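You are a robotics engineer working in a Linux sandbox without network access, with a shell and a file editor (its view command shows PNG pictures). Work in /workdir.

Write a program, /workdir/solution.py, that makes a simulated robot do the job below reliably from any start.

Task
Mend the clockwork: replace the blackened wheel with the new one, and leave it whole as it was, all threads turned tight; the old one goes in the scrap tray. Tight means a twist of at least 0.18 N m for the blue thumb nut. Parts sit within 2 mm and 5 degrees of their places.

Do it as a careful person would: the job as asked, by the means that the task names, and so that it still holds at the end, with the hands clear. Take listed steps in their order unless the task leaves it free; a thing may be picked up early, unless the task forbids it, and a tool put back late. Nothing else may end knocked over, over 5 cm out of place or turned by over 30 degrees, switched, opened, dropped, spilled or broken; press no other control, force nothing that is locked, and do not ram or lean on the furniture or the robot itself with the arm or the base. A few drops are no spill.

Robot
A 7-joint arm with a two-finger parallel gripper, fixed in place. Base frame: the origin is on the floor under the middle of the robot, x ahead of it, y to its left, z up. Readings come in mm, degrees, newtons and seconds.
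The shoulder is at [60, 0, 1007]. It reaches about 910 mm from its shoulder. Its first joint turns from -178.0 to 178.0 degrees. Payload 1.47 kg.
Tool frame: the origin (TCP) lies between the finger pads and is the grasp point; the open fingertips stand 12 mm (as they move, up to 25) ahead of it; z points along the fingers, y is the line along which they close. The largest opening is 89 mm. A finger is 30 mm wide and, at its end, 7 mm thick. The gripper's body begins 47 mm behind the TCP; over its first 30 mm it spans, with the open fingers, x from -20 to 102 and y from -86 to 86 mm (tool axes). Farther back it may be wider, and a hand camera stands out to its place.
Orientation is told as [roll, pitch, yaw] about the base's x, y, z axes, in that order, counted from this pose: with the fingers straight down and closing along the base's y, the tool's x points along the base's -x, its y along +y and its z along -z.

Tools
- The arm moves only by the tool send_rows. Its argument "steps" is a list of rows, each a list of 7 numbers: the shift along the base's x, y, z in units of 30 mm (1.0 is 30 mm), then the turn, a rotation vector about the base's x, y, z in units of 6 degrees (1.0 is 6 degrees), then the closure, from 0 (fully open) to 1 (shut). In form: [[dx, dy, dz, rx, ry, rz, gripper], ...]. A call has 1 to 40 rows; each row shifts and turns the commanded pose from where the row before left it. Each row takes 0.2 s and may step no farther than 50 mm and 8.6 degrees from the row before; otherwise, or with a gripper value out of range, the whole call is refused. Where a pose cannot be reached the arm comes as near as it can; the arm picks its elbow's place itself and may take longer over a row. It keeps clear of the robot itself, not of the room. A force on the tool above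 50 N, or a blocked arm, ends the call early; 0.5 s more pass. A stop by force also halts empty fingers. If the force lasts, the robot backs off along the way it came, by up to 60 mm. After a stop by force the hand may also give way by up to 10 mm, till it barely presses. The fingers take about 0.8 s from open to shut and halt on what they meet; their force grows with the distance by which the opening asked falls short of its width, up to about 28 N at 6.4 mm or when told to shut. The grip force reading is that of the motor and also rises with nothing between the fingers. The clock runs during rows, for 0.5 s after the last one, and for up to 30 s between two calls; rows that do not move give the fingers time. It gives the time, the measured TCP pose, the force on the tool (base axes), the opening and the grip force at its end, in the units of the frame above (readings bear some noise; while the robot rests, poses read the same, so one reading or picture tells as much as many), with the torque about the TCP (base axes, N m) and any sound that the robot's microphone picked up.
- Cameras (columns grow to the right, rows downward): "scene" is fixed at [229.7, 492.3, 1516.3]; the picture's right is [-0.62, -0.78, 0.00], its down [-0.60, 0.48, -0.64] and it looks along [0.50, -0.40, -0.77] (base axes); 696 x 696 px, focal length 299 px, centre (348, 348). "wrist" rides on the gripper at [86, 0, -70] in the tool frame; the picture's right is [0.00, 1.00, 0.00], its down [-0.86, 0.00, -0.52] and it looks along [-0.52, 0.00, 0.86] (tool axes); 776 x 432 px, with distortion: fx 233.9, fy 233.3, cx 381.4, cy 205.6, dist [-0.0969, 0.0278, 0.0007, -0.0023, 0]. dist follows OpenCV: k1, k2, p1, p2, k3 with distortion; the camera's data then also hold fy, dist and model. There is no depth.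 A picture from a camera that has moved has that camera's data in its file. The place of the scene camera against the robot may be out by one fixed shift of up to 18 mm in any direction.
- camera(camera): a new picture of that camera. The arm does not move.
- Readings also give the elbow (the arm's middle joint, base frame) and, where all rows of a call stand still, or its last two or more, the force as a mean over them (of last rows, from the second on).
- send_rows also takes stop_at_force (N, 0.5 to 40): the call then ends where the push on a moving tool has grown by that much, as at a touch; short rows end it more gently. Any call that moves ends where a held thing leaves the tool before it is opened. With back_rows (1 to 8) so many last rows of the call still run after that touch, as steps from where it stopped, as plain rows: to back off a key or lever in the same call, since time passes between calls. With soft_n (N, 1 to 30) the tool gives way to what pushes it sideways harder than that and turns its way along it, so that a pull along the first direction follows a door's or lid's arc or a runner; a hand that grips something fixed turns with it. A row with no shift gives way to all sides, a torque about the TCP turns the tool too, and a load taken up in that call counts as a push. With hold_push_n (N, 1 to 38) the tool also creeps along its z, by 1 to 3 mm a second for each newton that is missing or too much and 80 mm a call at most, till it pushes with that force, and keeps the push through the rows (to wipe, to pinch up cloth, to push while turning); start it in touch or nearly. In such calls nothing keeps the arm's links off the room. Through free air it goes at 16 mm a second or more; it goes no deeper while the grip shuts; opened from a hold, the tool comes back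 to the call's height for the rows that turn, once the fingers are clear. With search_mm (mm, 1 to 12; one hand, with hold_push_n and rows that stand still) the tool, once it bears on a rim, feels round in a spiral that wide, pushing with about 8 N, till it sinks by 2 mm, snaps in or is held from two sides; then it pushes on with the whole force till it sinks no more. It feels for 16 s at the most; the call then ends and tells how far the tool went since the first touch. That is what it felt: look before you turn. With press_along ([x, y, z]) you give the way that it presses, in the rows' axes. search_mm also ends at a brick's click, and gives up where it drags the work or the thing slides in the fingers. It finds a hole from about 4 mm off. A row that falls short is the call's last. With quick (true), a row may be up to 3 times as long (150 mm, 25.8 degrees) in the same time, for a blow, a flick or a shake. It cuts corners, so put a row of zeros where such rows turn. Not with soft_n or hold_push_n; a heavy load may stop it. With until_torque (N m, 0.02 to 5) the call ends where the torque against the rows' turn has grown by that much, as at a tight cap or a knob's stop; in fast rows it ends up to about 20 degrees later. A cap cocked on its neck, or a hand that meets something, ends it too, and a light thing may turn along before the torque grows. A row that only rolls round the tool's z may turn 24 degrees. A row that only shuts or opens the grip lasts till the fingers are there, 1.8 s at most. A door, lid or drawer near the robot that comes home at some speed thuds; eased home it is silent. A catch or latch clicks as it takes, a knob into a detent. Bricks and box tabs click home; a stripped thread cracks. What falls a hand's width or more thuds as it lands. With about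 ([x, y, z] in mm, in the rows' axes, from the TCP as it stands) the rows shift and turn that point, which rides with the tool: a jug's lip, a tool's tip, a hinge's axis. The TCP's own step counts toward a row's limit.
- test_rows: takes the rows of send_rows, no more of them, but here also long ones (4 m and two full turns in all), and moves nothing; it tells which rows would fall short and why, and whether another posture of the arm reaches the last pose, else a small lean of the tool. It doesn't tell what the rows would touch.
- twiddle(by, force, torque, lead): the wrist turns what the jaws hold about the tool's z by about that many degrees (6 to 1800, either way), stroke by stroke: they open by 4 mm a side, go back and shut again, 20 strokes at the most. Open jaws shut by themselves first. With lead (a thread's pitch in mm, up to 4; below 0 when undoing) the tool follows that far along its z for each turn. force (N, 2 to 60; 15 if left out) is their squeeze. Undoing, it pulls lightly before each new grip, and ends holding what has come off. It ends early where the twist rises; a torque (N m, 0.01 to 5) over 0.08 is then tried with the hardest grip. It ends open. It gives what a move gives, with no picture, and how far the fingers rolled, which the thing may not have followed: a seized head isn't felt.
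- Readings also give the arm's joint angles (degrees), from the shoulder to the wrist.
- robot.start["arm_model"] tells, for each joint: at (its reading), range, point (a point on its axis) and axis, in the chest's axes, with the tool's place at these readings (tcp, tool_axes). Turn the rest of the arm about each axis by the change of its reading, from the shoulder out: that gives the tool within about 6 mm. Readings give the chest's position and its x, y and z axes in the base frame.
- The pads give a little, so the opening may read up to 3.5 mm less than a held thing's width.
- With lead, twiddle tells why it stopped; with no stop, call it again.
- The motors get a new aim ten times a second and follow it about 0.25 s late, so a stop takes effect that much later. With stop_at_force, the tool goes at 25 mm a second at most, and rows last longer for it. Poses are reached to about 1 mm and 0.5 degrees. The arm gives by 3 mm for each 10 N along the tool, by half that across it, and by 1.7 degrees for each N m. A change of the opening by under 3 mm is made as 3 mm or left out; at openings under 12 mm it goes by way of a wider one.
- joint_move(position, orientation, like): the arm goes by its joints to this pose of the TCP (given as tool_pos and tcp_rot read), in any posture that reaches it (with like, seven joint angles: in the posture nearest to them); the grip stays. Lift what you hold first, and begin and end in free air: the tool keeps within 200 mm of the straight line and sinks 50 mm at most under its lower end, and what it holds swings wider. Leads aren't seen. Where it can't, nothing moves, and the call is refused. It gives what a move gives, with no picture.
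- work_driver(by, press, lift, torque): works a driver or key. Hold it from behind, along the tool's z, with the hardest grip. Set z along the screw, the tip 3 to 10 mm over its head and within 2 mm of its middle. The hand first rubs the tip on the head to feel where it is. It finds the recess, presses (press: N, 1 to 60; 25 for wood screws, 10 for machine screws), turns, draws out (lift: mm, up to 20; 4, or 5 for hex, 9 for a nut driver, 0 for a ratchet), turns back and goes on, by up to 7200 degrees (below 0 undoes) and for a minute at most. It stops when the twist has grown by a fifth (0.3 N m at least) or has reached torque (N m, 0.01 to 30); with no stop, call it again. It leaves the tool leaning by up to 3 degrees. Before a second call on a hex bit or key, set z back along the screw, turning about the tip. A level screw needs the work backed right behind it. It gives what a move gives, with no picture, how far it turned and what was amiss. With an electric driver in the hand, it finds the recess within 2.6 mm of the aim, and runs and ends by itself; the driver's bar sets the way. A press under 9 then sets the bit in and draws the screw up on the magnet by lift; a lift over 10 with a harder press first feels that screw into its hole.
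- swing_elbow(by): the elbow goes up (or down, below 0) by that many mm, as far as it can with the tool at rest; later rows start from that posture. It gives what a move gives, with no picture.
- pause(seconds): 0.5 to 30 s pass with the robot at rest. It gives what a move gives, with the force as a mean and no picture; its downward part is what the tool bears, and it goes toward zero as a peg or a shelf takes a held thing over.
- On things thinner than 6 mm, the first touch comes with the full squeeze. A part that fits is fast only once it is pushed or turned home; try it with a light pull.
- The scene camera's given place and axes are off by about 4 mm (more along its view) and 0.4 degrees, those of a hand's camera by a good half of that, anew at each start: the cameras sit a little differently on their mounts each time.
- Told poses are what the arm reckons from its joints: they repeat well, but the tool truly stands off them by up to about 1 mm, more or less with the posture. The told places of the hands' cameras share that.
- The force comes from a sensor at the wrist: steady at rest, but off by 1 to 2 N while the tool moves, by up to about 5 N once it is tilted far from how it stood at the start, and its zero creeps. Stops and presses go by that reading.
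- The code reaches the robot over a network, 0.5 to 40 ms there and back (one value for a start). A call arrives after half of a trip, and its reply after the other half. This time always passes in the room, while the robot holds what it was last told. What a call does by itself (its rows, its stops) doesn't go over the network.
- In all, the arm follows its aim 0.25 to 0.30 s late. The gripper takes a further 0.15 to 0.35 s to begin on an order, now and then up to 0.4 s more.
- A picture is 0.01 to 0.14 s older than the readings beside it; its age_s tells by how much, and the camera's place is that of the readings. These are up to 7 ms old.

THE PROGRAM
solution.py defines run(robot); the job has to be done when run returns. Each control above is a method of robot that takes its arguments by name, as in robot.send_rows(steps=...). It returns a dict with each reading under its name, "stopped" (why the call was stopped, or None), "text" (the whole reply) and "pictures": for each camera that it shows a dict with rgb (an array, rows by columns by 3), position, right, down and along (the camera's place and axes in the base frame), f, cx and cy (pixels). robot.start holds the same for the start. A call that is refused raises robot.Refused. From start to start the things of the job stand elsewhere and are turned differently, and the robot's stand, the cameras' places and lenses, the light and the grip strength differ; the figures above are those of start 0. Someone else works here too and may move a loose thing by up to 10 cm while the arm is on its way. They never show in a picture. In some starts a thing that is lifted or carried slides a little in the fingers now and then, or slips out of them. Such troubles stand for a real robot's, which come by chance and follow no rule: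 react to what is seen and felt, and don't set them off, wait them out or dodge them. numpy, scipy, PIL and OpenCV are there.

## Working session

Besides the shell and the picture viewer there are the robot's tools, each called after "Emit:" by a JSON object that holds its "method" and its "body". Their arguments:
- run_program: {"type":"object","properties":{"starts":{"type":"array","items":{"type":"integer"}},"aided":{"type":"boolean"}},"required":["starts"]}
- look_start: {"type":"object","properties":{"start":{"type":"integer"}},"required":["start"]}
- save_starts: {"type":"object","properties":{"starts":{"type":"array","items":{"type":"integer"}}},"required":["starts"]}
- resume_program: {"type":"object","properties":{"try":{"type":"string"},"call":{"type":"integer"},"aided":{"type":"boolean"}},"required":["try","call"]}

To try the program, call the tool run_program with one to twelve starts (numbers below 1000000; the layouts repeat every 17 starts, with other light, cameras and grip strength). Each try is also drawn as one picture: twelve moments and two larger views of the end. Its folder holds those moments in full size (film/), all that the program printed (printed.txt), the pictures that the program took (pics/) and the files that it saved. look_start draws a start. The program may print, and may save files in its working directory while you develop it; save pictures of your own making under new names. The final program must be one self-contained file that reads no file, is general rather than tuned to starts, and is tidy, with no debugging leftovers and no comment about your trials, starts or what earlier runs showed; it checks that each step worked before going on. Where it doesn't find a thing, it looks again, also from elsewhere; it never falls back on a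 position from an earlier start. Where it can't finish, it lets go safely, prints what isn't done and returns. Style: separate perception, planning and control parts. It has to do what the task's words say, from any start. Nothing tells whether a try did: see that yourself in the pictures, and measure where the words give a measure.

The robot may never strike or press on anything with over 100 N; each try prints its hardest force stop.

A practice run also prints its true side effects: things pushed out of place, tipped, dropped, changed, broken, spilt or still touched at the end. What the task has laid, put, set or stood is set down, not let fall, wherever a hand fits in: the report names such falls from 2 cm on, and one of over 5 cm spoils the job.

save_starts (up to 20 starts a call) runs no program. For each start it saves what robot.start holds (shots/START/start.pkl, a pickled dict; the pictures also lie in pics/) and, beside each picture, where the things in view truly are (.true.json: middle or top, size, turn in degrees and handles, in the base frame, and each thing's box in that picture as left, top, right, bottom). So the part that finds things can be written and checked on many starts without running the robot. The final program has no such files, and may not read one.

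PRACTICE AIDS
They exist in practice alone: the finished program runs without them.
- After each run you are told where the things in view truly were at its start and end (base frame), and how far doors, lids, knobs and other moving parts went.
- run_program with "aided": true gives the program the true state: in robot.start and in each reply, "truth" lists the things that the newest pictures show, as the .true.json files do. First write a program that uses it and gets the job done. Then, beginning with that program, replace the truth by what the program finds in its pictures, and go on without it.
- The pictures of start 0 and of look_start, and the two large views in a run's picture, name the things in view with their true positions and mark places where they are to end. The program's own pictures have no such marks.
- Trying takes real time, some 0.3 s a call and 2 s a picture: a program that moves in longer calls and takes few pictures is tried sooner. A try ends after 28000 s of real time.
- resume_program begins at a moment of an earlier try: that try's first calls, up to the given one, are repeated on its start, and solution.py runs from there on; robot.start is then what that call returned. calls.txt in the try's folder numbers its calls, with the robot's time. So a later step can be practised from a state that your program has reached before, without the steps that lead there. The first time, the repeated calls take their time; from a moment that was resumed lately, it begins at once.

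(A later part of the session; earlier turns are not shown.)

Emit:
{"method": "run_program", "body": {"starts": [300,301,302,303,304,305,306,307,308,309,310,311], "aided": false}}

```text
start 300: the program ran to its end; ended at 958 s after 617 calls; force stops 0; side effects: none; picture: runs/021_start300/film.png
truly, at the start (base frame, mm): clockwork plate middle [667.0, -21.0, 817.0], turned -21.0 degrees; new wheel middle [559.0, 146.0, 795.0], turned -145.0 degrees; copper third wheel middle [656.0, -49.0, 821.0], turned -21.0 degrees; silver escape wheel middle [686.0, -60.0, 821.0], turned -21.0 degrees; brass bridge middle [656.0, -49.0, 841.0], turned -21.0 degrees; blue thumb nut middle [589.0, -22.0, 851.0], turned -21.0 degrees; blue thumb nut middle [723.0, -75.0, 851.0], turned -21.0 degrees; blackened wheel middle [626.0, -37.0, 821.0], turned -21.0 degrees; clock scrap top [445.0, 198.0, 784.0], turned -45.0 degrees; sponge middle [279.0, 350.0, 796.0], turned -25.0 degrees; flux remover pad middle [435.0, 364.0, 795.0], turned -45.0 degrees; scrap tray middle [445.0, 198.0, 791.0], turned -45.0 degrees; solder reel middle [392.0, 477.0, 794.0], turned -45.0 degrees; faulty circuit board middle [551.0, 439.0, 790.0], turned -45.0 degrees; silicone mat middle [551.0, 439.0, 782.0], turned -45.0 degrees; wheel stand middle [506.0, 96.0, 791.0], turned -135.0 degrees
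truly, at the end (base frame, mm): clockwork plate middle [666.0, -22.0, 817.0], turned -22.0 degrees; new wheel middle [625.0, -38.0, 821.0], turned -108.0 degrees; copper third wheel middle [655.0, -50.0, 821.0], turned -22.0 degrees; silver escape wheel middle [685.0, -61.0, 821.0], turned -21.0 degrees; brass bridge middle [654.0, -49.0, 841.0], turned -22.0 degrees; blue thumb nut middle [588.0, -23.0, 851.0], turned -30.0 degrees; blue thumb nut middle [722.0, -76.0, 851.0], turned -35.0 degrees; blackened wheel middle [447.0, 198.0, 799.0], turned -44.0 degrees; clock scrap top [446.0, 198.0, 784.0], turned -45.0 degrees; scrap tray middle [446.0, 198.0, 791.0], turned -45.0 degrees; flux remover pad middle [435.0, 364.0, 795.0], turned -45.0 degrees; suspect relay middle [654.0, 329.0, 790.0], turned -55.0 degrees; relay middle [668.0, 258.0, 790.0], turned -30.0 degrees; wheel stand middle [506.0, 96.0, 791.0], turned -135.0 degrees; faulty circuit board middle [551.0, 439.0, 790.0], turned -45.0 degrees; silicone mat middle [551.0, 439.0, 782.0], turned -45.0 degrees
truly, parts that move: parts meter test key slides from 0 (shut) to 3 (open) mm: -0 at the start, -0 to -0 on the way, -0 at the end; battery tester test key slides from 0 (shut) to 3 (open) mm: -0 at the start, -0 to -0 on the way, -0 at the end; repair bench left top drawer slides from 0 (shut) to 384 (open) mm: 0 at the start, 0 to 0 on the way, 0 at the end
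The first thumb nut took a twist of 0.33 N m.
The second thumb nut took a twist of 0.37 N m.
The clockwork is mended, and the blackened wheel lies in the scrap tray.

start 301: the program ran to its end; ended at 1819 s after 1022 calls; force stops 0; side effects: none; picture: runs/021_start301/film.png
truly, at the start (base frame, mm): clockwork plate middle [717.0, 174.0, 817.0], turned -37.0 degrees; new wheel middle [604.0, 301.0, 795.0], turned 46.0 degrees; copper third wheel middle [700.0, 150.0, 821.0], turned -37.0 degrees; silver escape wheel middle [725.0, 131.0, 821.0], turned -37.0 degrees; brass bridge middle [700.0, 150.0, 841.0], turned -37.0 degrees; blue thumb nut middle [642.0, 193.0, 851.0], turned -37.0 degrees; blue thumb nut middle [758.0, 107.0, 851.0], turned -37.0 degrees; blackened wheel middle [674.0, 169.0, 821.0], turned -37.0 degrees; clock scrap top [445.0, 339.0, 784.0], turned -45.0 degrees; wheel stand middle [506.0, 237.0, 791.0], turned -135.0 degrees
truly, at the end (base frame, mm): clockwork plate middle [717.0, 174.0, 817.0], turned -36.0 degrees; new wheel middle [673.0, 169.0, 821.0], turned 53.0 degrees; copper third wheel middle [699.0, 150.0, 821.0], turned -35.0 degrees; silver escape wheel middle [725.0, 131.0, 821.0], turned 81.0 degrees; brass bridge middle [699.0, 150.0, 841.0], turned -36.0 degrees; blue thumb nut middle [641.0, 193.0, 851.0], turned 109.0 degrees; blue thumb nut middle [757.0, 108.0, 851.0], turned -17.0 degrees; blackened wheel middle [446.0, 339.0, 799.0], turned 133.0 degrees; clock scrap top [445.0, 340.0, 784.0], turned -45.0 degrees; scrap tray middle [445.0, 340.0, 791.0], turned -45.0 degrees; flux remover pad middle [435.0, 506.0, 795.0], turned -45.0 degrees; wheel stand middle [506.0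, 237.0, 791.0], turned -135.0 degrees; sponge middle [279.0, 491.0, 796.0], turned -25.0 degrees; relay middle [668.0, 400.0, 790.0], turned -30.0 degrees; suspect relay middle [654.0, 470.0, 790.0], turned -55.0 degrees; faulty circuit board middle [551.0, 580.0, 790.0], turned -45.0 degrees
truly, parts that move: parts meter test key slides from 0 (shut) to 3 (open) mm: -0 at the start, -0 to -0 on the way, -0 at the end; battery tester test key slides from 0 (shut) to 3 (open) mm: -0 at the start, -0 to -0 on the way, -0 at the end; battery charger power switch slides from 0 (shut) to 12 (open) mm: 0 at the start, 0 to 0 on the way, 0 at the end
Setback: the first thumb nut slipped out of the fingers.
Setback: the second thumb nut slipped out of the fingers.
Setback: the blackened wheel slipped out of the fingers.
Setback: the blackened wheel slipped out of the fingers.
Setback: the silver wheel is not where it was.
The first thumb nut took a twist of 0.33 N m.
The second thumb nut took a twist of 0.34 N m.
The clockwork is mended, and the blackened wheel lies in the scrap tray.

start 302: the program ran to its end; ended at 1066 s after 672 calls; force stops 0; side effects: none; picture: runs/021_start302/film.png
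truly, at the start (base frame, mm): clockwork plate middle [735.0, 62.0, 817.0], turned -25.0 degrees; new wheel middle [562.0, 129.0, 795.0], turned 139.0 degrees; copper third wheel middle [722.0, 35.0, 821.0], turned -25.0 degrees; silver escape wheel middle [751.0, 21.0, 821.0], turned -25.0 degrees; brass bridge middle [722.0, 35.0, 841.0], turned -25.0 degrees; blue thumb nut middle [657.0, 65.0, 851.0], turned -25.0 degrees; blackened wheel middle [693.0, 48.0, 821.0], turned -25.0 degrees; clock scrap top [410.0, 304.0, 784.0], turned -45.0 degrees; scrap tray middle [410.0, 304.0, 791.0], turned -45.0 degrees; wheel stand middle [470.0, 202.0, 791.0], turned -135.0 degrees; flux remover pad middle [400.0, 470.0, 795.0], turned -45.0 degrees; relay middle [633.0, 364.0, 790.0], turned -30.0 degrees; sponge middle [244.0, 456.0, 796.0], turned -25.0 degrees; suspect relay middle [619.0, 435.0, 790.0], turned -55.0 degrees; silicone mat middle [516.0, 544.0, 782.0], turned -45.0 degrees; faulty circuit board middle [516.0, 544.0, 790.0], turned -45.0 degrees
truly, at the end (base frame, mm): clockwork plate middle [734.0, 62.0, 817.0], turned -24.0 degrees; new wheel middle [692.0, 48.0, 821.0], turned 166.0 degrees; copper third wheel middle [721.0, 35.0, 821.0], turned -23.0 degrees; silver escape wheel middle [750.0, 22.0, 821.0], turned -24.0 degrees; brass bridge middle [721.0, 35.0, 841.0], turned -24.0 degrees; blue thumb nut middle [656.0, 65.0, 851.0], turned -44.0 degrees; blue thumb nut middle [787.0, 5.0, 851.0], turned -33.0 degrees; blackened wheel middle [409.0, 305.0, 799.0], turned -31.0 degrees; clock scrap top [410.0, 304.0, 784.0], turned -45.0 degrees; scrap tray middle [410.0, 304.0, 791.0], turned -45.0 degrees; flux remover pad middle [400.0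, 470.0, 795.0], turned -45.0 degrees; suspect relay middle [619.0, 435.0, 790.0], turned -55.0 degrees; wheel stand middle [470.0, 202.0, 791.0], turned -135.0 degrees; relay middle [633.0, 364.0, 790.0], turned -30.0 degrees; faulty circuit board middle [516.0, 544.0, 790.0], turned -45.0 degrees; silicone mat middle [516.0, 544.0, 782.0], turned -45.0 degrees
truly, parts that move: parts meter test key slides from 0 (shut) to 3 (open) mm: -0 at the start, -0 to -0 on the way, -0 at the end; battery charger power switch slides from 0 (shut) to 12 (open) mm: 0 at the start, 0 to 0 on the way, 0 at the end; battery tester test key slides from 0 (shut) to 3 (open) mm: -0 at the start, -0 to -0 on the way, -0 at the end; repair bench left top drawer slides from 0 (shut) to 384 (open) mm: 0 at the start, 0 to 0 on the way, 0 at the end
Setback: the new wheel is not where it was.
The first thumb nut took a twist of 0.30 N m.
The second thumb nut took a twist of 0.37 N m.
The clockwork is mended, and the blackened wheel lies in the scrap tray.

start 303: the program ran to its end; ended at 1065 s after 675 calls; force stops 0; side effects: none; picture: runs/021_start303/film.png
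truly, at the start (base frame, mm): clockwork plate middle [723.0, 154.0, 817.0], turned -94.0 degrees; new wheel middle [593.0, 350.0, 795.0], turned 165.0 degrees; copper third wheel middle [693.0, 156.0, 821.0], turned -94.0 degrees; silver escape wheel middle [690.0, 124.0, 821.0], turned -94.0 degrees; brass bridge middle [693.0, 156.0, 841.0], turned -94.0 degrees; blue thumb nut middle [698.0, 228.0, 851.0], turned -94.0 degrees; blue thumb nut middle [687.0, 84.0, 851.0], turned -94.0 degrees; blackened wheel middle [695.0, 188.0, 821.0], turned -94.0 degrees; clock scrap top [445.0, 410.0, 784.0], turned -45.0 degrees; sponge middle [279.0, 562.0, 796.0], turned -25.0 degrees; scrap tray middle [445.0, 410.0, 791.0], turned -45.0 degrees; flux remover pad middle [435.0, 576.0, 795.0], turned -45.0 degrees; wheel stand middle [506.0, 308.0, 791.0], turned -135.0 degrees
truly, at the end (base frame, mm): clockwork plate middle [723.0, 154.0, 817.0], turned -94.0 degrees; new wheel middle [695.0, 188.0, 821.0], turned 110.0 degrees; copper third wheel middle [693.0, 157.0, 821.0], turned -93.0 degrees; silver escape wheel middle [690.0, 124.0, 821.0], turned -93.0 degrees; brass bridge middle [692.0, 156.0, 841.0], turned -94.0 degrees; blue thumb nut middle [698.0, 228.0, 851.0], turned 7.0 degrees; blue thumb nut middle [688.0, 84.0, 851.0], turned -100.0 degrees; blackened wheel middle [446.0, 410.0, 799.0], turned -29.0 degrees; clock scrap top [445.0, 410.0, 784.0], turned -45.0 degrees; scrap tray middle [445.0, 410.0, 791.0], turned -45.0 degrees; wheel stand middle [506.0, 308.0, 791.0], turned -135.0 degrees; flux remover pad middle [435.0, 576.0, 795.0], turned -45.0 degrees; sponge middle [279.0, 562.0, 796.0], turned -25.0 degrees; relay middle [668.0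, 470.0, 790.0], turned -30.0 degrees; suspect relay middle [654.0, 541.0, 790.0], turned -55.0 degrees; solder reel middle [392.0, 690.0, 794.0], turned -45.0 degrees
truly, parts that move: battery tester test key slides from 0 (shut) to 3 (open) mm: -0 at the start, -0 to -0 on the way, -0 at the end; parts meter test key slides from 0 (shut) to 3 (open) mm: -0 at the start, -0 to -0 on the way, -0 at the end
The first thumb nut took a twist of 0.31 N m.
The second thumb nut took a twist of 0.41 N m.
The clockwork is mended, and the blackened wheel lies in the scrap tray.

start 304: the program ran to its end; ended at 1140 s after 674 calls; force stops 0; side effects: none; picture: runs/021_start304/film.png
truly, at the start (base frame, mm): clockwork plate middle [698.0, 78.0, 817.0], turned -18.0 degrees; new wheel middle [634.0, 272.0, 795.0], turned -67.0 degrees; copper third wheel middle [688.0, 49.0, 821.0], turned -18.0 degrees; silver escape wheel middle [719.0, 39.0, 821.0], turned -18.0 degrees; brass bridge middle [688.0, 49.0, 841.0], turned -18.0 degrees; blue thumb nut middle [620.0, 72.0, 851.0], turned -18.0 degrees; blue thumb nut middle [757.0, 27.0, 851.0], turned -18.0 degrees; blackened wheel middle [658.0, 60.0, 821.0], turned -18.0 degrees; clock scrap top [481.0, 304.0, 784.0], turned -45.0 degrees; wheel stand middle [541.0, 202.0, 791.0], turned -135.0 degrees; scrap tray middle [481.0, 304.0, 791.0], turned -45.0 degrees
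truly, at the end (base frame, mm): clockwork plate middle [697.0, 77.0, 817.0], turned -19.0 degrees; new wheel middle [657.0, 59.0, 821.0], turned -1.0 degrees; copper third wheel middle [687.0, 49.0, 821.0], turned -24.0 degrees; silver escape wheel middle [717.0, 39.0, 821.0], turned -17.0 degrees; brass bridge middle [687.0, 49.0, 841.0], turned -19.0 degrees; blue thumb nut middle [619.0, 73.0, 851.0], turned -28.0 degrees; blue thumb nut middle [755.0, 26.0, 851.0], turned -8.0 degrees; blackened wheel middle [482.0, 304.0, 799.0], turned -30.0 degrees; clock scrap top [481.0, 304.0, 784.0], turned -45.0 degrees; scrap tray middle [481.0, 304.0, 791.0], turned -45.0 degrees; flux remover pad middle [470.0, 470.0, 795.0], turned -45.0 degrees; wheel stand middle [541.0, 202.0, 791.0], turned -135.0 degrees; sponge middle [315.0, 456.0, 796.0], turned -25.0 degrees; relay middle [704.0, 364.0, 790.0], turned -30.0 degrees; suspect relay middle [689.0, 435.0, 790.0], turned -55.0 degrees; faulty circuit board middle [587.0, 544.0, 790.0], turned -45.0 degrees
truly, parts that move: parts meter test key slides from 0 (shut) to 3 (open) mm: -0 at the start, -0 to -0 on the way, -0 at the end; battery tester test key slides from 0 (shut) to 3 (open) mm: -0 at the start, -0 to -0 on the way, -0 at the end
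Setback: the spot for the copper wheel is not clear.
Setback: the new wheel is not where it was.
The first thumb nut took a twist of 0.36 N m.
The second thumb nut took a twist of 0.34 N m.
The clockwork is mended, and the blackened wheel lies in the scrap tray.

start 305: the program ran to its end; ended at 1029 s after 632 calls; force stops 0; side effects: none; picture: runs/021_start305/film.png
truly, at the start (base frame, mm): clockwork plate middle [737.0, 178.0, 817.0], turned -14.0 degrees; new wheel middle [595.0, 394.0, 795.0], turned 20.0 degrees; copper third wheel middle [730.0, 149.0, 821.0], turned -14.0 degrees; silver escape wheel middle [761.0, 141.0, 821.0], turned -14.0 degrees; brass bridge middle [730.0, 149.0, 841.0], turned -14.0 degrees; blue thumb nut middle [660.0, 167.0, 851.0], turned -14.0 degrees; blue thumb nut middle [799.0, 131.0, 851.0], turned -14.0 degrees; blackened wheel middle [699.0, 157.0, 821.0], turned -14.0 degrees; clock scrap top [445.0, 410.0, 784.0], turned -45.0 degrees; wheel stand middle [506.0, 308.0, 791.0], turned -135.0 degrees; scrap tray middle [445.0, 410.0, 791.0], turned -45.0 degrees
truly, at the end (base frame, mm): clockwork plate middle [740.0, 177.0, 817.0], turned -15.0 degrees; new wheel middle [701.0, 156.0, 821.0], turned 44.0 degrees; copper third wheel middle [732.0, 148.0, 821.0], turned -15.0 degrees; silver escape wheel middle [763.0, 140.0, 821.0], turned -15.0 degrees; brass bridge middle [731.0, 148.0, 841.0], turned -15.0 degrees; blue thumb nut middle [663.0, 167.0, 851.0], turned -26.0 degrees; blue thumb nut middle [802.0, 130.0, 851.0], turned -22.0 degrees; blackened wheel middle [446.0, 410.0, 799.0], turned -30.0 degrees; clock scrap top [445.0, 410.0, 784.0], turned -45.0 degrees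; scrap tray middle [445.0, 410.0, 791.0], turned -45.0 degrees; wheel stand middle [506.0, 308.0, 791.0], turned -135.0 degrees; flux remover pad middle [435.0, 576.0, 795.0], turned -45.0 degrees; sponge middle [279.0, 562.0, 796.0], turned -25.0 degrees; relay middle [668.0, 470.0, 790.0], turned -30.0 degrees; suspect relay middle [654.0, 541.0, 790.0], turned -55.0 degrees; solder reel middle [392.0, 690.0, 794.0], turned -45.0 degrees
truly, parts that move: parts meter test key slides from 0 (shut) to 3 (open) mm: -0 at the start, -0 to -0 on the way, -0 at the end; battery tester test key slides from 0 (shut) to 3 (open) mm: -0 at the start, -0 to -0 on the way, -0 at the end
The first thumb nut took a twist of 0.31 N m.
The second thumb nut took a twist of 0.36 N m.
The clockwork is mended, and the blackened wheel lies in the scrap tray.

start 306: the program ran to its end; ended at 970 s after 602 calls; force stops 0; side effects: none; picture: runs/021_start306/film.png
truly, at the start (base frame, mm): clockwork plate middle [636.0, 194.0, 817.0], turned -51.0 degrees; new wheel middle [541.0, 354.0, 795.0], turned 154.0 degrees; copper third wheel middle [612.0, 175.0, 821.0], turned -51.0 degrees; silver escape wheel middle [633.0, 150.0, 821.0], turned -51.0 degrees; brass bridge middle [612.0, 175.0, 841.0], turned -51.0 degrees; blue thumb nut middle [567.0, 231.0, 851.0], turned -51.0 degrees; blue thumb nut middle [658.0, 119.0, 851.0], turned -51.0 degrees; blackened wheel middle [592.0, 200.0, 821.0], turned -51.0 degrees; clock scrap top [375.0, 410.0, 784.0], turned -45.0 degrees; wheel stand middle [435.0, 308.0, 791.0], turned -135.0 degrees; scrap tray middle [375.0, 410.0, 791.0], turned -45.0 degrees; small motor middle [668.0, 371.0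, 798.0], turned -45.0 degrees
truly, at the end (base frame, mm): clockwork plate middle [633.0, 192.0, 817.0], turned -52.0 degrees; new wheel middle [589.0, 199.0, 821.0], turned 130.0 degrees; copper third wheel middle [609.0, 174.0, 821.0], turned -52.0 degrees; silver escape wheel middle [629.0, 149.0, 821.0], turned -51.0 degrees; brass bridge middle [609.0, 174.0, 841.0], turned -52.0 degrees; blue thumb nut middle [564.0, 230.0, 851.0], turned -61.0 degrees; blue thumb nut middle [654.0, 117.0, 851.0], turned -56.0 degrees; blackened wheel middle [374.0, 411.0, 799.0], turned -15.0 degrees; clock scrap top [375.0, 410.0, 784.0], turned -45.0 degrees; scrap tray middle [375.0, 410.0, 791.0], turned -45.0 degrees; flux remover pad middle [364.0, 576.0, 795.0], turned -45.0 degrees; wheel stand middle [435.0, 308.0, 791.0], turned -135.0 degrees; sponge middle [208.0, 562.0, 796.0], turned -25.0 degrees; relay middle [597.0, 470.0, 790.0], turned -30.0 degrees; suspect relay middle [583.0, 541.0, 790.0], turned -55.0 degrees; faulty circuit board middle [481.0, 651.0, 790.0], turned -45.0 degrees
truly, parts that move: parts meter test key slides from 0 (shut) to 3 (open) mm: -0 at the start, -0 to -0 on the way, -0 at the end; battery tester test key slides from 0 (shut) to 3 (open) mm: -0 at the start, -0 to -0 on the way, -0 at the end
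The first thumb nut took a twist of 0.34 N m.
The second thumb nut took a twist of 0.37 N m.
The clockwork is mended, and the blackened wheel lies in the scrap tray.

start 307: the program ran to its end; ended at 978 s after 607 calls; force stops 0; side effects: none; picture: runs/021_start307/film.png
truly, at the start (base frame, mm): clockwork plate middle [673.0, 173.0, 817.0], turned -9.0 degrees; new wheel middle [498.0, 222.0, 795.0], turned 27.0 degrees; copper third wheel middle [669.0, 144.0, 821.0], turned -9.0 degrees; silver escape wheel middle [700.0, 139.0, 821.0], turned -9.0 degrees; brass bridge middle [669.0, 144.0, 841.0], turned -9.0 degrees; blue thumb nut middle [597.0, 155.0, 851.0], turned -9.0 degrees; blue thumb nut middle [740.0, 133.0, 851.0], turned -9.0 degrees; blackened wheel middle [637.0, 149.0, 821.0], turned -9.0 degrees; clock scrap top [375.0, 410.0, 784.0], turned -45.0 degrees; wheel stand middle [435.0, 308.0, 791.0], turned -135.0 degrees; scrap tray middle [375.0, 410.0, 791.0], turned -45.0 degrees; small motor middle [668.0, 371.0, 798.0], turned -45.0 degrees; relay middle [597.0, 470.0, 790.0], turned -30.0 degrees; capacitor middle [647.0, 435.0, 795.0], turned -45.0 degrees
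truly, at the end (base frame, mm): clockwork plate middle [673.0, 173.0, 817.0], turned -9.0 degrees; new wheel middle [637.0, 148.0, 821.0], turned 79.0 degrees; copper third wheel middle [669.0, 143.0, 821.0], turned -9.0 degrees; silver escape wheel middle [700.0, 138.0, 821.0], turned -9.0 degrees; brass bridge middle [668.0, 143.0, 841.0], turned -9.0 degrees; blue thumb nut middle [597.0, 154.0, 851.0], turned -18.0 degrees; blue thumb nut middle [740.0, 132.0, 851.0], turned -12.0 degrees; blackened wheel middle [375.0, 411.0, 799.0], turned -15.0 degrees; clock scrap top [375.0, 410.0, 784.0], turned -45.0 degrees; scrap tray middle [375.0, 410.0, 791.0], turned -45.0 degrees; flux remover pad middle [364.0, 576.0, 795.0], turned -45.0 degrees; wheel stand middle [435.0, 308.0, 791.0], turned -135.0 degrees; sponge middle [208.0, 562.0, 796.0], turned -25.0 degrees; relay middle [597.0, 470.0, 790.0], turned -30.0 degrees; suspect relay middle [583.0, 541.0, 790.0], turned -55.0 degrees; faulty circuit board middle [481.0, 651.0, 790.0], turned -45.0 degrees
truly, parts that move: parts meter test key slides from 0 (shut) to 3 (open) mm: -0 at the start, -0 to -0 on the way, -0 at the end; battery tester test key slides from 0 (shut) to 3 (open) mm: -0 at the start, -0 to -0 on the way, -0 at the end; battery charger power switch slides from 0 (shut) to 12 (open) mm: 0 at the start, 0 to 0 on the way, 0 at the end; repair bench left top drawer slides from 0 (shut) to 384 (open) mm: 0 at the start, 0 to 0 on the way, 0 at the end
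The first thumb nut took a twist of 0.28 N m.
The second thumb nut took a twist of 0.28 N m.
The clockwork is mended, and the blackened wheel lies in the scrap tray.

start 308: the program ran to its end; ended at 1120 s after 702 calls; force stops 0; side effects: none; picture: runs/021_start308/film.png
truly, at the start (base frame, mm): clockwork plate middle [757.0, 102.0, 817.0], turned -26.0 degrees; new wheel middle [573.0, 186.0, 805.0], turned 180.0 degrees; copper third wheel middle [743.0, 75.0, 821.0], turned -26.0 degrees; silver escape wheel middle [772.0, 61.0, 821.0], turned -26.0 degrees; brass bridge middle [743.0, 75.0, 841.0], turned -26.0 degrees; blue thumb nut middle [679.0, 107.0, 851.0], turned -26.0 degrees; blue thumb nut middle [808.0, 43.0, 851.0], turned -26.0 degrees; blackened wheel middle [715.0, 89.0, 821.0], turned -26.0 degrees; clock scrap top [516.0, 339.0, 784.0], turned -45.0 degrees; scrap tray middle [516.0, 339.0, 791.0], turned -45.0 degrees; wheel stand middle [570.0, 213.0, 791.0], turned -143.0 degrees; sponge middle [350.0, 491.0, 796.0], turned -25.0 degrees; flux remover pad middle [506.0, 506.0, 795.0], turned -45.0 degrees; solder reel middle [463.0, 619.0, 794.0], turned -45.0 degrees; relay middle [739.0, 400.0, 790.0], turned -30.0 degrees; suspect relay middle [725.0, 470.0, 790.0], turned -55.0 degrees
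truly, at the end (base frame, mm): clockwork plate middle [758.0, 98.0, 817.0], turned -27.0 degrees; new wheel middle [716.0, 86.0, 821.0], turned -162.0 degrees; copper third wheel middle [744.0, 71.0, 821.0], turned -27.0 degrees; silver escape wheel middle [773.0, 57.0, 821.0], turned -25.0 degrees; brass bridge middle [744.0, 71.0, 841.0], turned -27.0 degrees; blue thumb nut middle [680.0, 104.0, 851.0], turned -31.0 degrees; blue thumb nut middle [809.0, 39.0, 851.0], turned -16.0 degrees; blackened wheel middle [517.0, 339.0, 799.0], turned -30.0 degrees; clock scrap top [516.0, 339.0, 784.0], turned -45.0 degrees; scrap tray middle [516.0, 339.0, 791.0], turned -45.0 degrees; wheel stand middle [570.0, 213.0, 791.0], turned -142.0 degrees; flux remover pad middle [506.0, 506.0, 795.0], turned -45.0 degrees; sponge middle [350.0, 491.0, 796.0], turned -25.0 degrees; relay middle [739.0, 400.0, 790.0], turned -30.0 degrees; suspect relay middle [725.0, 470.0, 790.0], turned -55.0 degrees; solder reel middle [463.0, 619.0, 794.0], turned -45.0 degrees
truly, parts that move: battery tester test key slides from 0 (shut) to 3 (open) mm: -0 at the start, -0 to -0 on the way, -0 at the end; repair bench left top drawer slides from 0 (shut) to 384 (open) mm: 0 at the start, 0 to 0 on the way, 0 at the end; parts meter test key slides from 0 (shut) to 3 (open) mm: -0 at the start, -0 to -0 on the way, -0 at the end
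The first thumb nut took a twist of 0.31 N m.
Setback: the second thumb nut is not where it was.
The second thumb nut took a twist of 0.35 N m.
The clockwork is mended, and the blackened wheel lies in the scrap tray.

start 309: the program ran to its end; ended at 1023 s after 664 calls; force stops 0; side effects: none; picture: runs/021_start309/film.png
truly, at the start (base frame, mm): clockwork plate middle [602.0, 26.0, 817.0], turned -13.0 degrees; new wheel middle [523.0, 254.0, 795.0], turned -180.0 degrees; copper third wheel middle [595.0, -4.0, 821.0], turned -13.0 degrees; silver escape wheel middle [626.0, -11.0, 821.0], turned -13.0 degrees; brass bridge middle [595.0, -4.0, 841.0], turned -13.0 degrees; blue thumb nut middle [525.0, 13.0, 851.0], turned -13.0 degrees; blue thumb nut middle [665.0, -20.0, 851.0], turned -13.0 degrees; blackened wheel middle [564.0, 4.0, 821.0], turned -13.0 degrees; clock scrap top [339.0, 304.0, 784.0], turned -45.0 degrees; wheel stand middle [399.0, 202.0, 791.0], turned -135.0 degrees; scrap tray middle [339.0, 304.0, 791.0], turned -45.0 degrees; relay middle [562.0, 364.0, 790.0], turned -30.0 degrees; flux remover pad middle [329.0, 470.0, 795.0], turned -45.0 degrees; small motor middle [633.0, 265.0, 798.0], turned -45.0 degrees; capacitor middle [612.0, 329.0, 795.0], turned -45.0 degrees; suspect relay middle [548.0, 435.0, 790.0], turned -55.0 degrees
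truly, at the end (base frame, mm): clockwork plate middle [601.0, 28.0, 817.0], turned -13.0 degrees; new wheel middle [563.0, 6.0, 821.0], turned -150.0 degrees; copper third wheel middle [594.0, -1.0, 821.0], turned -13.0 degrees; silver escape wheel middle [625.0, -8.0, 821.0], turned -12.0 degrees; brass bridge middle [594.0, -1.0, 841.0], turned -13.0 degrees; blue thumb nut middle [524.0, 15.0, 851.0], turned -27.0 degrees; blue thumb nut middle [665.0, -17.0, 851.0], turned 116.0 degrees; blackened wheel middle [341.0, 304.0, 799.0], turned -30.0 degrees; clock scrap top [339.0, 304.0, 784.0], turned -45.0 degrees; flux remover pad middle [329.0, 470.0, 795.0], turned -45.0 degrees; scrap tray middle [339.0, 304.0, 791.0], turned -45.0 degrees; suspect relay middle [548.0, 435.0, 790.0], turned -55.0 degrees; faulty circuit board middle [445.0, 545.0, 790.0], turned -45.0 degrees; silicone mat middle [445.0, 545.0, 782.0], turned -45.0 degrees; relay middle [562.0, 364.0, 790.0], turned -30.0 degrees; solder reel middle [286.0, 583.0, 794.0], turned -45.0 degrees
truly, parts that move: battery tester test key slides from 0 (shut) to 3 (open) mm: -0 at the start, -0 to -0 on the way, -0 at the end; parts meter test key slides from 0 (shut) to 3 (open) mm: -0 at the start, -0 to -0 on the way, -0 at the end; battery charger power switch slides from 0 (shut) to 12 (open) mm: 0 at the start, 0 to 0 on the way, 0 at the end; repair bench left top drawer slides from 0 (shut) to 384 (open) mm: 0 at the start, 0 to 0 on the way, 0 at the end
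Setback: the first thumb nut slipped out of the fingers.
The first thumb nut took a twist of 0.32 N m.
The second thumb nut took a twist of 0.35 N m.
The clockwork is mended, and the blackened wheel lies in the scrap tray.

start 310: the program ran to its end; ended at 1043 s after 665 calls; force stops 0; side effects: none; picture: runs/021_start310/film.png
truly, at the start (base frame, mm): clockwork plate middle [590.0, 141.0, 817.0], turned -26.0 degrees; new wheel middle [482.0, 262.0, 795.0], turned 131.0 degrees; copper third wheel middle [577.0, 114.0, 821.0], turned -26.0 degrees; silver escape wheel middle [606.0, 100.0, 821.0], turned -26.0 degrees; brass bridge middle [577.0, 114.0, 841.0], turned -26.0 degrees; blue thumb nut middle [512.0, 145.0, 851.0], turned -26.0 degrees; blue thumb nut middle [642.0, 83.0, 851.0], turned -26.0 degrees; blackened wheel middle [548.0, 128.0, 821.0], turned -26.0 degrees; clock scrap top [339.0, 375.0, 784.0], turned -45.0 degrees; scrap tray middle [339.0, 375.0, 791.0], turned -45.0 degrees; wheel stand middle [400.0, 272.0, 791.0], turned -135.0 degrees; relay middle [562.0, 435.0, 790.0], turned -30.0 degrees; flux remover pad middle [329.0, 541.0, 795.0], turned -45.0 degrees; capacitor middle [612.0, 400.0, 795.0], turned -45.0 degrees; suspect relay middle [548.0, 506.0, 790.0], turned -55.0 degrees; small motor middle [633.0, 336.0, 798.0], turned -45.0 degrees
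truly, at the end (base frame, mm): clockwork plate middle [590.0, 141.0, 817.0], turned -26.0 degrees; new wheel middle [548.0, 128.0, 821.0], turned 137.0 degrees; copper third wheel middle [577.0, 114.0, 821.0], turned -26.0 degrees; silver escape wheel middle [606.0, 100.0, 821.0], turned -24.0 degrees; brass bridge middle [576.0, 114.0, 841.0], turned -26.0 degrees; blue thumb nut middle [512.0, 145.0, 851.0], turned 95.0 degrees; blue thumb nut middle [642.0, 82.0, 851.0], turned -33.0 degrees; blackened wheel middle [339.0, 376.0, 799.0], turned -15.0 degrees; clock scrap top [339.0, 375.0, 784.0], turned -45.0 degrees; flux remover pad middle [329.0, 541.0, 795.0], turned -45.0 degrees; scrap tray middle [339.0, 375.0, 791.0], turned -45.0 degrees; wheel stand middle [400.0, 272.0, 791.0], turned -135.0 degrees; suspect relay middle [548.0, 506.0, 790.0], turned -55.0 degrees; sponge middle [173.0, 527.0, 796.0], turned -25.0 degrees; faulty circuit board middle [445.0, 615.0, 790.0], turned -45.0 degrees; relay middle [562.0, 435.0, 790.0], turned -30.0 degrees
truly, parts that move: battery tester test key slides from 0 (shut) to 3 (open) mm: -0 at the start, -0 to -0 on the way, -0 at the end; parts meter test key slides from 0 (shut) to 3 (open) mm: -0 at the start, -0 to -0 on the way, -0 at the end; battery charger power switch slides from 0 (shut) to 12 (open) mm: 0 at the start, 0 to 0 on the way, 0 at the end; repair bench left top drawer slides from 0 (shut) to 384 (open) mm: 0 at the start, 0 to 0 on the way, 0 at the end
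The first thumb nut took a twist of 0.33 N m.
Setback: the second thumb nut is not where it was.
The second thumb nut took a twist of 0.32 N m.
The clockwork is mended, and the blackened wheel lies in the scrap tray.

start 311: the program ran to its end; ended at 990 s after 635 calls; force stops 0; side effects: none; picture: runs/021_start311/film.png
truly, at the start (base frame, mm): clockwork plate middle [758.0, 122.0, 817.0], turned -51.0 degrees; new wheel middle [617.0, 94.0, 795.0], turned 125.0 degrees; copper third wheel middle [735.0, 103.0, 821.0], turned -51.0 degrees; silver escape wheel middle [755.0, 78.0, 821.0], turned -51.0 degrees; brass bridge middle [735.0, 103.0, 841.0], turned -51.0 degrees; blue thumb nut middle [690.0, 159.0, 851.0], turned -51.0 degrees; blue thumb nut middle [781.0, 47.0, 851.0], turned -51.0 degrees; blackened wheel middle [715.0, 128.0, 821.0], turned -51.0 degrees; clock scrap top [481.0, 304.0, 784.0], turned -45.0 degrees; sponge middle [315.0, 456.0, 796.0], turned -25.0 degrees; scrap tray middle [481.0, 304.0, 791.0], turned -45.0 degrees; flux remover pad middle [470.0, 470.0, 795.0], turned -45.0 degrees; wheel stand middle [541.0, 202.0, 791.0], turned -135.0 degrees; solder reel middle [428.0, 583.0, 794.0], turned -45.0 degrees
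truly, at the end (base frame, mm): clockwork plate middle [759.0, 123.0, 817.0], turned -51.0 degrees; new wheel middle [716.0, 129.0, 821.0], turned 136.0 degrees; copper third wheel middle [736.0, 104.0, 821.0], turned -51.0 degrees; silver escape wheel middle [756.0, 79.0, 821.0], turned -50.0 degrees; brass bridge middle [737.0, 104.0, 841.0], turned -51.0 degrees; blue thumb nut middle [691.0, 160.0, 851.0], turned -51.0 degrees; blue thumb nut middle [782.0, 48.0, 851.0], turned -64.0 degrees; blackened wheel middle [479.0, 305.0, 799.0], turned -30.0 degrees; clock scrap top [481.0, 304.0, 784.0], turned -45.0 degrees; scrap tray middle [481.0, 304.0, 791.0], turned -45.0 degrees; flux remover pad middle [470.0, 470.0, 795.0], turned -45.0 degrees; wheel stand middle [541.0, 202.0, 791.0], turned -135.0 degrees; sponge middle [315.0, 456.0, 796.0], turned -25.0 degrees; relay middle [704.0, 364.0, 790.0], turned -30.0 degrees; suspect relay middle [689.0, 435.0, 790.0], turned -55.0 degrees; faulty circuit board middle [587.0, 545.0, 790.0], turned -45.0 degrees
truly, parts that move: parts meter test key slides from 0 (shut) to 3 (open) mm: -0 at the start, -0 to -0 on the way, -0 at the end; battery tester test key slides from 0 (shut) to 3 (open) mm: -0 at the start, -0 to -0 on the way, -0 at the end; repair bench left top drawer slides from 0 (shut) to 384 (open) mm: 0 at the start, 0 to 0 on the way, 0 at the end
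Setback: the clockwork did not slide all the way.
The first thumb nut took a twist of 0.31 N m.
The second thumb nut took a twist of 0.31 N m.
The clockwork is mended, and the blackened wheel lies in the scrap tray.
```

```bash
cd /workdir; for s in $(seq 300 311); do echo $s $(grep -oh "crack[a-z]*\|thud[a-z]*\|click[a-z]*" runs/021_start$s/log.txt | sort | uniq -c) $(grep -h "calibrate" runs/021_start$s/log.txt | cut -c1-24); done; grep -n -B12 "PRINT Setback: the clockwork did not" runs/021_start311/log.txt | cut -c1-220; grep -n -B9 "PRINT Setback: the spot" runs/021_start304/log.txt | cut -c1-220
```

```text
300 calibrate [] (0.78,
301 calibrate [] (0.76,
302 calibrate [] (0.75,
303 calibrate [] (0.74,
304 calibrate [] (0.75,
305 calibrate [] (0.76,
306 calibrate [] (0.76,
307 calibrate [] (0.75,
308 calibrate [] (0.75,
309 calibrate [] (0.78,
310 calibrate [] (0.75,
311 calibrate [] (0.75,
45-#32 settle<grip<_gr t 107.3 [734.3, 101.4, 862.9] [0.1, 0.0, -50.5] F [0.0, 0.0, -0.2] T [-0.01, 0.0, 0.01] op 27.5 0.0 j7 -116.1  
46-#33 shut<grip<_gr t 108.7 [735.0, 102.1, 863.0] [0.2, 0.0, -50.6] F [1.62, 0.67, -0.33] T [-0.06, -0.1, 0.02] op 16.0 27.7 j7 -116.0  
47-#34 feel<slide_clock<make_room t 111.4 [700.2, 105.2, 863.5] [0.0, -0.8, -51.6] F [13.4, -2.5, -0.1] T [0.01, -0.3, -0.35] op 16.0 27.6 j7 -113.1  
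48-#35 settle<slide_clock<make_room t 112.2 [695.0, 107.6, 863.5] [-0.1, -0.3, -50.6] F [8.0, -5.5, -0.1] T [-0.22, -0.21, -0.33] op 16.0 28.1 j7 -113.9  
49-#36 settle<slide_clock<make_room t 112.9 [695.1, 107.6, 863.5] [-0.2, -0.3, -50.6] F [6.7, -8.4, -0.1] T [-0.12, -0.31, -0.24] op 16.0 28.0 j7 -113.9  
50-#37 settle<slide_clock<make_room t 113.6 [695.1, 107.6, 863.5] [-0.3, -0.2, -50.6] F [2.8, -11.2, 0.7] T [-0.28, -0.24, -0.23] op 16.0 27.2 j7 -113.9  
51-#38 settle<slide_clock<make_room t 114.4 [695.2, 107.6, 863.5] [-0.4, 0.0, -50.7] F [-1.4, -14.7, 3.6] T [-0.43, -0.19, -0.13] op 16.0 27.5 j7 -114.0  
52-#39 settle<slide_clock<make_room t 115.1 [695.2, 107.6, 863.5] [-0.3, 0.0, -50.6] F [-1.6, -16.6, 4.7] T [-0.51, 0.08, -0.31] op 16.0 27.9 j7 -114.1  
53-#40 open<slide_clock<make_room t 116.9 [695.2, 107.6, 863.5] [-0.3, 0.0, -50.7] F [0.1, -0.44, 0.01] T [0.03, 0.0, -0.01] op 43.5 0.1 j7 -114.0  
54-#41 feel<rise<slide_clock t 118.8 [693.3, 124.5, 891.6] [0.7, 1.5, -48.9] F [-0.3, 0.3, -0.2] T [-0.05, -0.05, 0.0] op 43.5 0.1 j7 -115.3  
55-#42 SNAP 10 look<check_clock<slide_clock
56-    track_clock [] (0.71, [695.2 105.9 780. ] y-50.6 t0.0)  0.1s
57:PRINT Setback: the clockwork did not slide all the way.
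300-#267 feel<approach<set_down t 457.6 [699.2, 228.7, 851.6] [0.3, -0.3, -45.0] F [0.0, 0.0, -0.8] T [0.01, 0.0, 0.02] op 11.3 28.1 j7 -107.1  
301-#268 SNAP 22 look<set_down<park
302-    in_hand ['copper wheel'] (0.36, [699.3 228.2 809.4] y-41.8 t0.4)  HELD [-0.2 -0.5 42.2] y176.8 t180.0 0.2s
303-#269 feel<set_down<park t 459.5 [700.3, 228.6, 841.2] [-0.2, 0.3, -45.0] F [-0.1, -0.1, -0.4] T [0.01, 0.0, 0.02] op 11.3 27.9 j7 -107.4 row 5: the force on the tool changed by as much as was asked 
304-#270 SNAP 23 look<is_down_to<set_down
305-    in_hand ['copper wheel'] (0.38, [700.  228.4 799. ] y26.5 t0.4)  HELD [-0.2 -0.2 42.2] y108.5 t180.0 0.3s
306-#271 feel<set_down<park t 460.9 [699.9, 228.5, 841.0] [-0.1, 0.2, -44.9] F [0.1, -0.2, -0.5] T [0.02, 0.04, 0.01] op 11.3 27.5 j7 -107.3 row 3: the force on the tool changed by as much as was asked 
307-#272 SNAP 24 look<is_down_to<set_down
308-    in_hand ['copper wheel'] (0.31, [699.5 228.1 798.8] y30.2 t0.2)  HELD [-0.2 -0.5 42.2] y104.9 t180.0 0.3s
309:PRINT Setback: the spot for the copper wheel is not clear.
```

View /workdir/runs/021_start301/film.png

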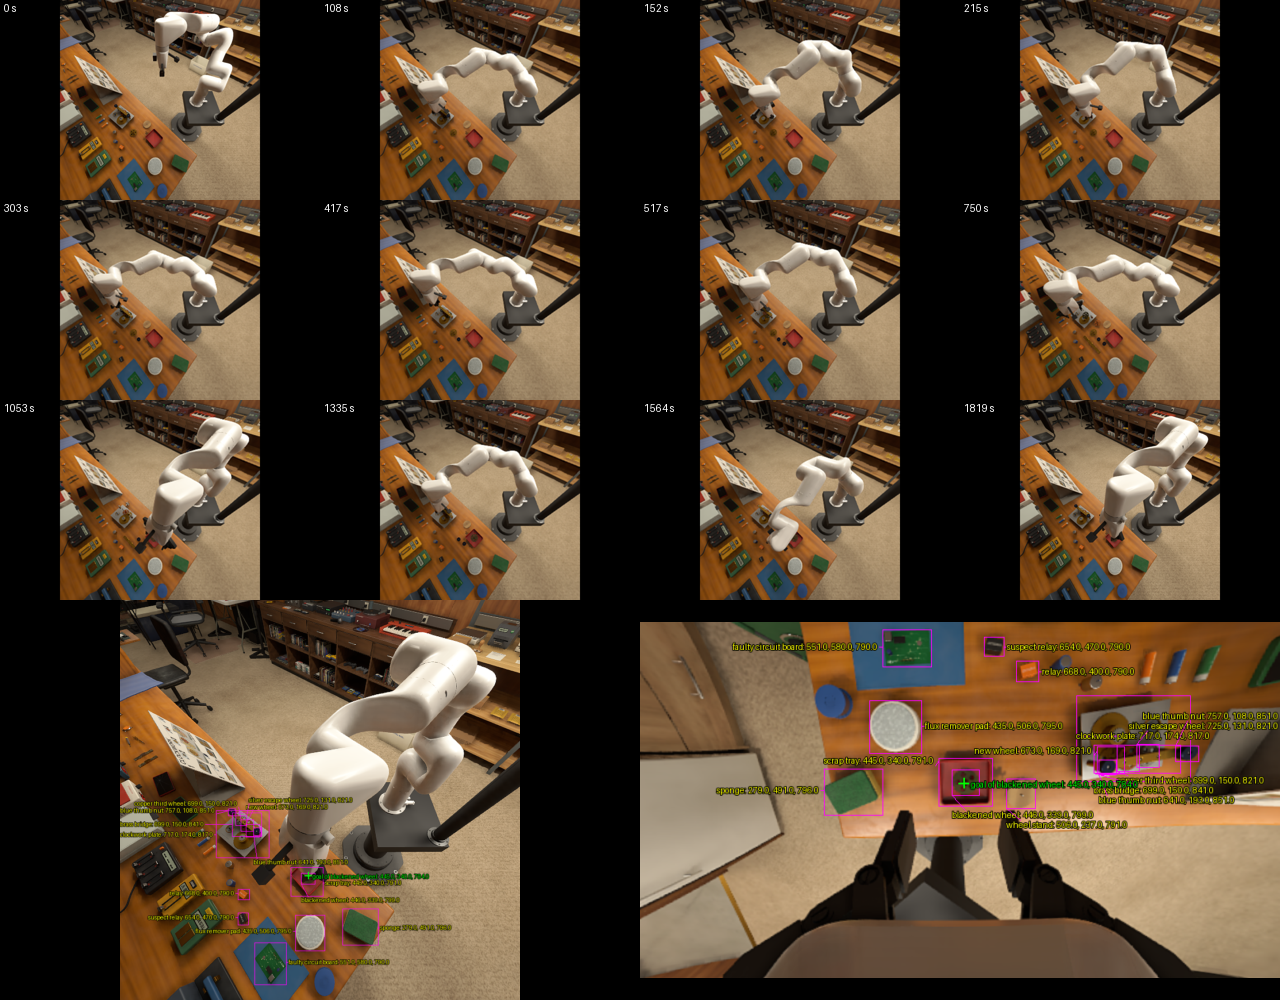

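```bash
cd /workdir; for f in runs/01[5-9]_start*/log.txt runs/02*_start*/log.txt; do if grep -q "PRINT Setback: the blackened wheel slipped" $f; then echo "== $f"; grep "PRINT Setback: the blackened\|RECORD blackened\|GRASP blackened\|RECORD scrap\|^STEP scrap" $f | cut -c1-150; fi; done 2>/dev/null | head -120; ls runs/021_start301 | grep -v "^v[0-9]"; grep -c "" runs/021_start301/calls.txt
```

```text
== runs/015_start3/log.txt
STEP scrap blackened wheel
PRINT Setback: the blackened wheel slipped out of the fingers.
== runs/019_start206/log.txt
STEP scrap blackened wheel
PRINT Setback: the blackened wheel slipped out of the fingers (DEV).
== runs/019_start209/log.txt
STEP scrap blackened wheel
PRINT Setback: the blackened wheel slipped out of the fingers (DEV).
== runs/020_start200/log.txt
STEP scrap blackened wheel
   GRASP blackened wheel  w11.5 o23.5 flaw0 yaw -24 lean 0 right -0 left 0 [652.7  73.  848. ]
PRINT Setback: the blackened wheel slipped out of the fingers (DEV).
   RECORD blackened wheel [600.  122.3 792.7] y-102.6 t29.2 mid [593.3 125.3 805.8] mounted False local [-107.   24.   26.] [([594.0, 126.0, 806.0], 2
   GRASP blackened wheel rough w11.5 o23.5 flaw0 yaw -24 lean 28 right -1 left 0 [582.5 130.2 829.7]
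   RECORD blackened wheel [555.6 203.3 780. ] y24.6 t0.0 mid [555.6 203.3 795. ] mounted False local [-174.   80.   15.] [([557.0, 204.0, 795.0], 0)]
   GRASP blackened wheel  w11.5 o23.5 flaw0 yaw -50 lean 0 right -0 left 0 [555.4 204.  822.1]
STEP scrap blackened wheel
== runs/020_start201/log.txt
STEP scrap blackened wheel
   GRASP blackened wheel  w11.5 o23.5 flaw0 yaw -94 lean 0 right -0 left 0 [696.5 188.2 847.9]
PRINT Setback: the blackened wheel slipped out of the fingers (DEV).
   RECORD blackened wheel [580.7 312.2 783.1] y69.3 t0.0 mid [580.7 312.2 798.1] mounted False local [-147. -124.   18.] [([579.0, 311.0, 798.0], 0)]
   GRASP blackened wheel rough w11.5 o23.5 flaw0 yaw -36 lean 0 right -0 left 0 [580.5 312.2 825.2]
   RECORD blackened wheel [660.2 333.4 780. ] y60.1 t0.0 mid [660.2 333.4 795. ] mounted False local [-175.  -46.   15.] [([659.0, 333.0, 795.0], 0)]
   GRASP blackened wheel  w11.5 o23.5 flaw0 yaw -45 lean 0 right -0 left 0 [660.4 333.5 822.1]
STEP scrap blackened wheel
== runs/020_start204/log.txt
STEP scrap blackened wheel
   GRASP blackened wheel  w11.5 o23.5 flaw0 yaw -52 lean 0 right 0 left 0 [582.7 208.9 847.7]
PRINT Setback: the blackened wheel slipped out of the fingers (DEV).
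   RECORD blackened wheel [576.7 213.9 824.9] y-116.9 t60.0 mid [565.3 220.3 832.4] mounted False local [-51.  -6.  52.] [([565.0, 219.0, 832.0], 58)]
   GRASP blackened wheel rough w51.2 o63.2 flaw14 yaw -29 lean 0 right -56 left 4 [561.4 223.  842.9]
   RECORD blackened wheel [476.3 462.2 780. ] y27.1 t0.0 mid [476.3 462.2 795. ] mounted False local [-296.   73.   15.] [([477.0, 460.0, 795.0], 0)]
   GRASP blackened wheel  w11.5 o23.5 flaw0 yaw -18 lean 0 right -0 left 0 [476.  462.2 822.1]
STEP scrap blackened wheel
== runs/020_start205/log.txt
STEP scrap blackened wheel
   GRASP blackened wheel  w11.5 o23.5 flaw0 yaw -9 lean 0 right -0 left 0 [632.9 141.3 849. ]
PRINT Setback: the blackened wheel slipped out of the fingers (DEV).
   RECORD blackened wheel [620.1 153.7 829.5] y-168.7 t59.3 mid [622.  166.4 837.2] mounted False local [-46.  17.  57.] [([623.0, 164.0, 837.0], 59)]
   GRASP blackened wheel rough w11.5 o23.5 flaw19 yaw -98 lean -4 right -56 left 7 [623.  179.1 866.1]
   RECORD blackened wheel [506.2 449.6 780. ] y43.5 t0.0 mid [506.2 449.6 795. ] mounted False local [-203.  280.   15.] [([508.0, 451.0, 795.0], 0)]
   GRASP blackened wheel  w11.5 o23.5 flaw0 yaw -32 lean 0 right -0 left 0 [506.7 448.6 822.1]
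STEP scrap blackened wheel
== runs/020_start206/log.txt
STEP scrap blackened wheel
   GRASP blackened wheel  w11.5 o23.5 flaw0 yaw -26 lean 0 right 0 left 0 [644.1  96.6 848.4]
PRINT Setback: the blackened wheel slipped out of the fingers (DEV).
   RECORD blackened wheel [585.  213.5 793.7] y107.3 t36.5 mid [593.6 216.  805.7] mounted False local [-129.   86.   26.] [([595.0, 216.0, 806.0], 37
   GRASP blackened wheel rough w11.5 o23.5 flaw9 yaw -163 lean 8 right -28 left 0 [606.9 219.7 835.6]
   RECORD blackened wheel [682.2 290.5 780. ] y67.4 t0.0 mid [682.2 290.5 795. ] mounted False local [-81. 192.  15.] [([684.0, 291.0, 795.0], 0)]
   GRASP blackened wheel  w11.5 o23.5 flaw0 yaw -38 lean 0 right -0 left 0 [682.6 290.8 822.1]
STEP scrap blackened wheel
== runs/020_start209/log.txt
STEP scrap blackened wheel
   GRASP blackened wheel  w11.5 o23.5 flaw0 yaw -64 lean 0 right -0 left 0 [696.7 126.8 847.1]
PRINT Setback: the blackened wheel slipped out of the fingers (DEV).
   RECORD blackened wheel [573.2 225.2 782. ] y173.1 t15.8 mid [576.5 227.6 796.4] mounted False local [-175.  -64.   17.] [([578.0, 227.0, 796.0], 15
   GRASP blackened wheel rough w11.5 o23.5 flaw4 yaw -144 lean 28 right 12 left 0 [589.  236.  824.6]
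   RECORD blackened wheel [538.5 372.4 780. ] y45.9 t0.0 mid [538.5 372.4 795. ] mounted False local [-322.  -34.   16.] [([540.0, 372.0, 795.0], 0)]
   GRASP blackened wheel  w11.5 o23.5 flaw0 yaw -14 lean 0 right -0 left 0 [538.4 372.8 822.1]
STEP scrap blackened wheel
== runs/020_start210/log.txt
STEP scrap blackened wheel
   GRASP blackened wheel  w11.5 o23.5 flaw0 yaw -95 lean 0 right -0 left 0 [602.4 205.6 848.3]
PRINT Setback: the blackened wheel slipped out of the fingers (DEV).
   RECORD blackened wheel [516.8 267.1 780.9] y69.5 t8.6 mid [516.1 265.  795.8] mounted False local [-84. -91.  16.] [([515.0, 265.0, 796.0], 8)]
   GRASP blackened wheel rough w11.5 o23.5 flaw0 yaw -107 lean -8 right 1 left 0 [515.6 262.5 825. ]
   RECORD blackened wheel [535.2 450.8 780. ] y20.7 t0.0 mid [535.2 450.8 795. ] mounted False local [-271.  -87.   15.] [([534.0, 451.0, 795.0], 0)]
   GRASP blackened wheel  w11.5 o23.5 flaw0 yaw -39 lean 0 right -0 left 0 [535.4 450.9 822.1]
== runs/020_start211/log.txt
STEP scrap blackened wheel
   GRASP blackened wheel  w11.5 o23.5 flaw0 yaw -76 lean 0 right -0 left 0 [677.5 138.5 847.9]
PRINT Setback: the blackened wheel slipped out of the fingers (DEV).
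   RECORD blackened wheel [576.3 170.8 780. ] y46.4 t0.0 mid [576.3 170.8 795. ] mounted False local [-87. -91.  15.] [([576.0, 171.0, 795.0], 0)]
   GRASP blackened wheel  w11.5 o23.5 flaw0 yaw -59 lean 0 right -0 left 0 [576.3 170.5 822.1]
STEP scrap blackened wheel
== runs/021_start301/log.txt
STEP scrap blackened wheel
   GRASP blackened wheel  w11.5 o23.5 flaw0 yaw -38 lean 0 right 0 left 0 [655.2 165.7 848.2]
PRINT Setback: the blackened wheel slipped out of the fingers.
   RECORD blackened wheel [640.9 188.8 831.2] y53.7 t122.5 mid [651.6 182.1 823.2] mounted False local [-45.  11.  43.] []
   GRASP blackened wheel rough w51.1 o63.1 flaw29 yaw -212 lean 28 right -56 left 38 [643.3 186.6 848.6]
PRINT Setback: the blackened wheel slipped out of the fingers.
   RECORD blackened wheel [670.5 183.1 844. ] y-98.3 t160.1 mid [667.4 179.1 829.9] mounted False local [-31.  18.  50.] []
   GRASP blackened wheel rough w51.0 o60.0 flaw19 yaw -98 lean -56 right 28 left 79 [669.6 170.8 844.8]
   RECORD blackened wheel [686.6  69.  780. ] y55.7 t0.0 mid [686.6  69.  795. ] mounted False local [ 52. -56.  15.] []
   GRASP blackened wheel  w11.5 o23.5 flaw0 yaw -34 lean 0 right -0 left 0 [686.5  69.5 822.1]
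STEP scrap blackened wheel
calls.txt
film
film.png
log.txt
pics
printed.txt
solution.py
1022
```

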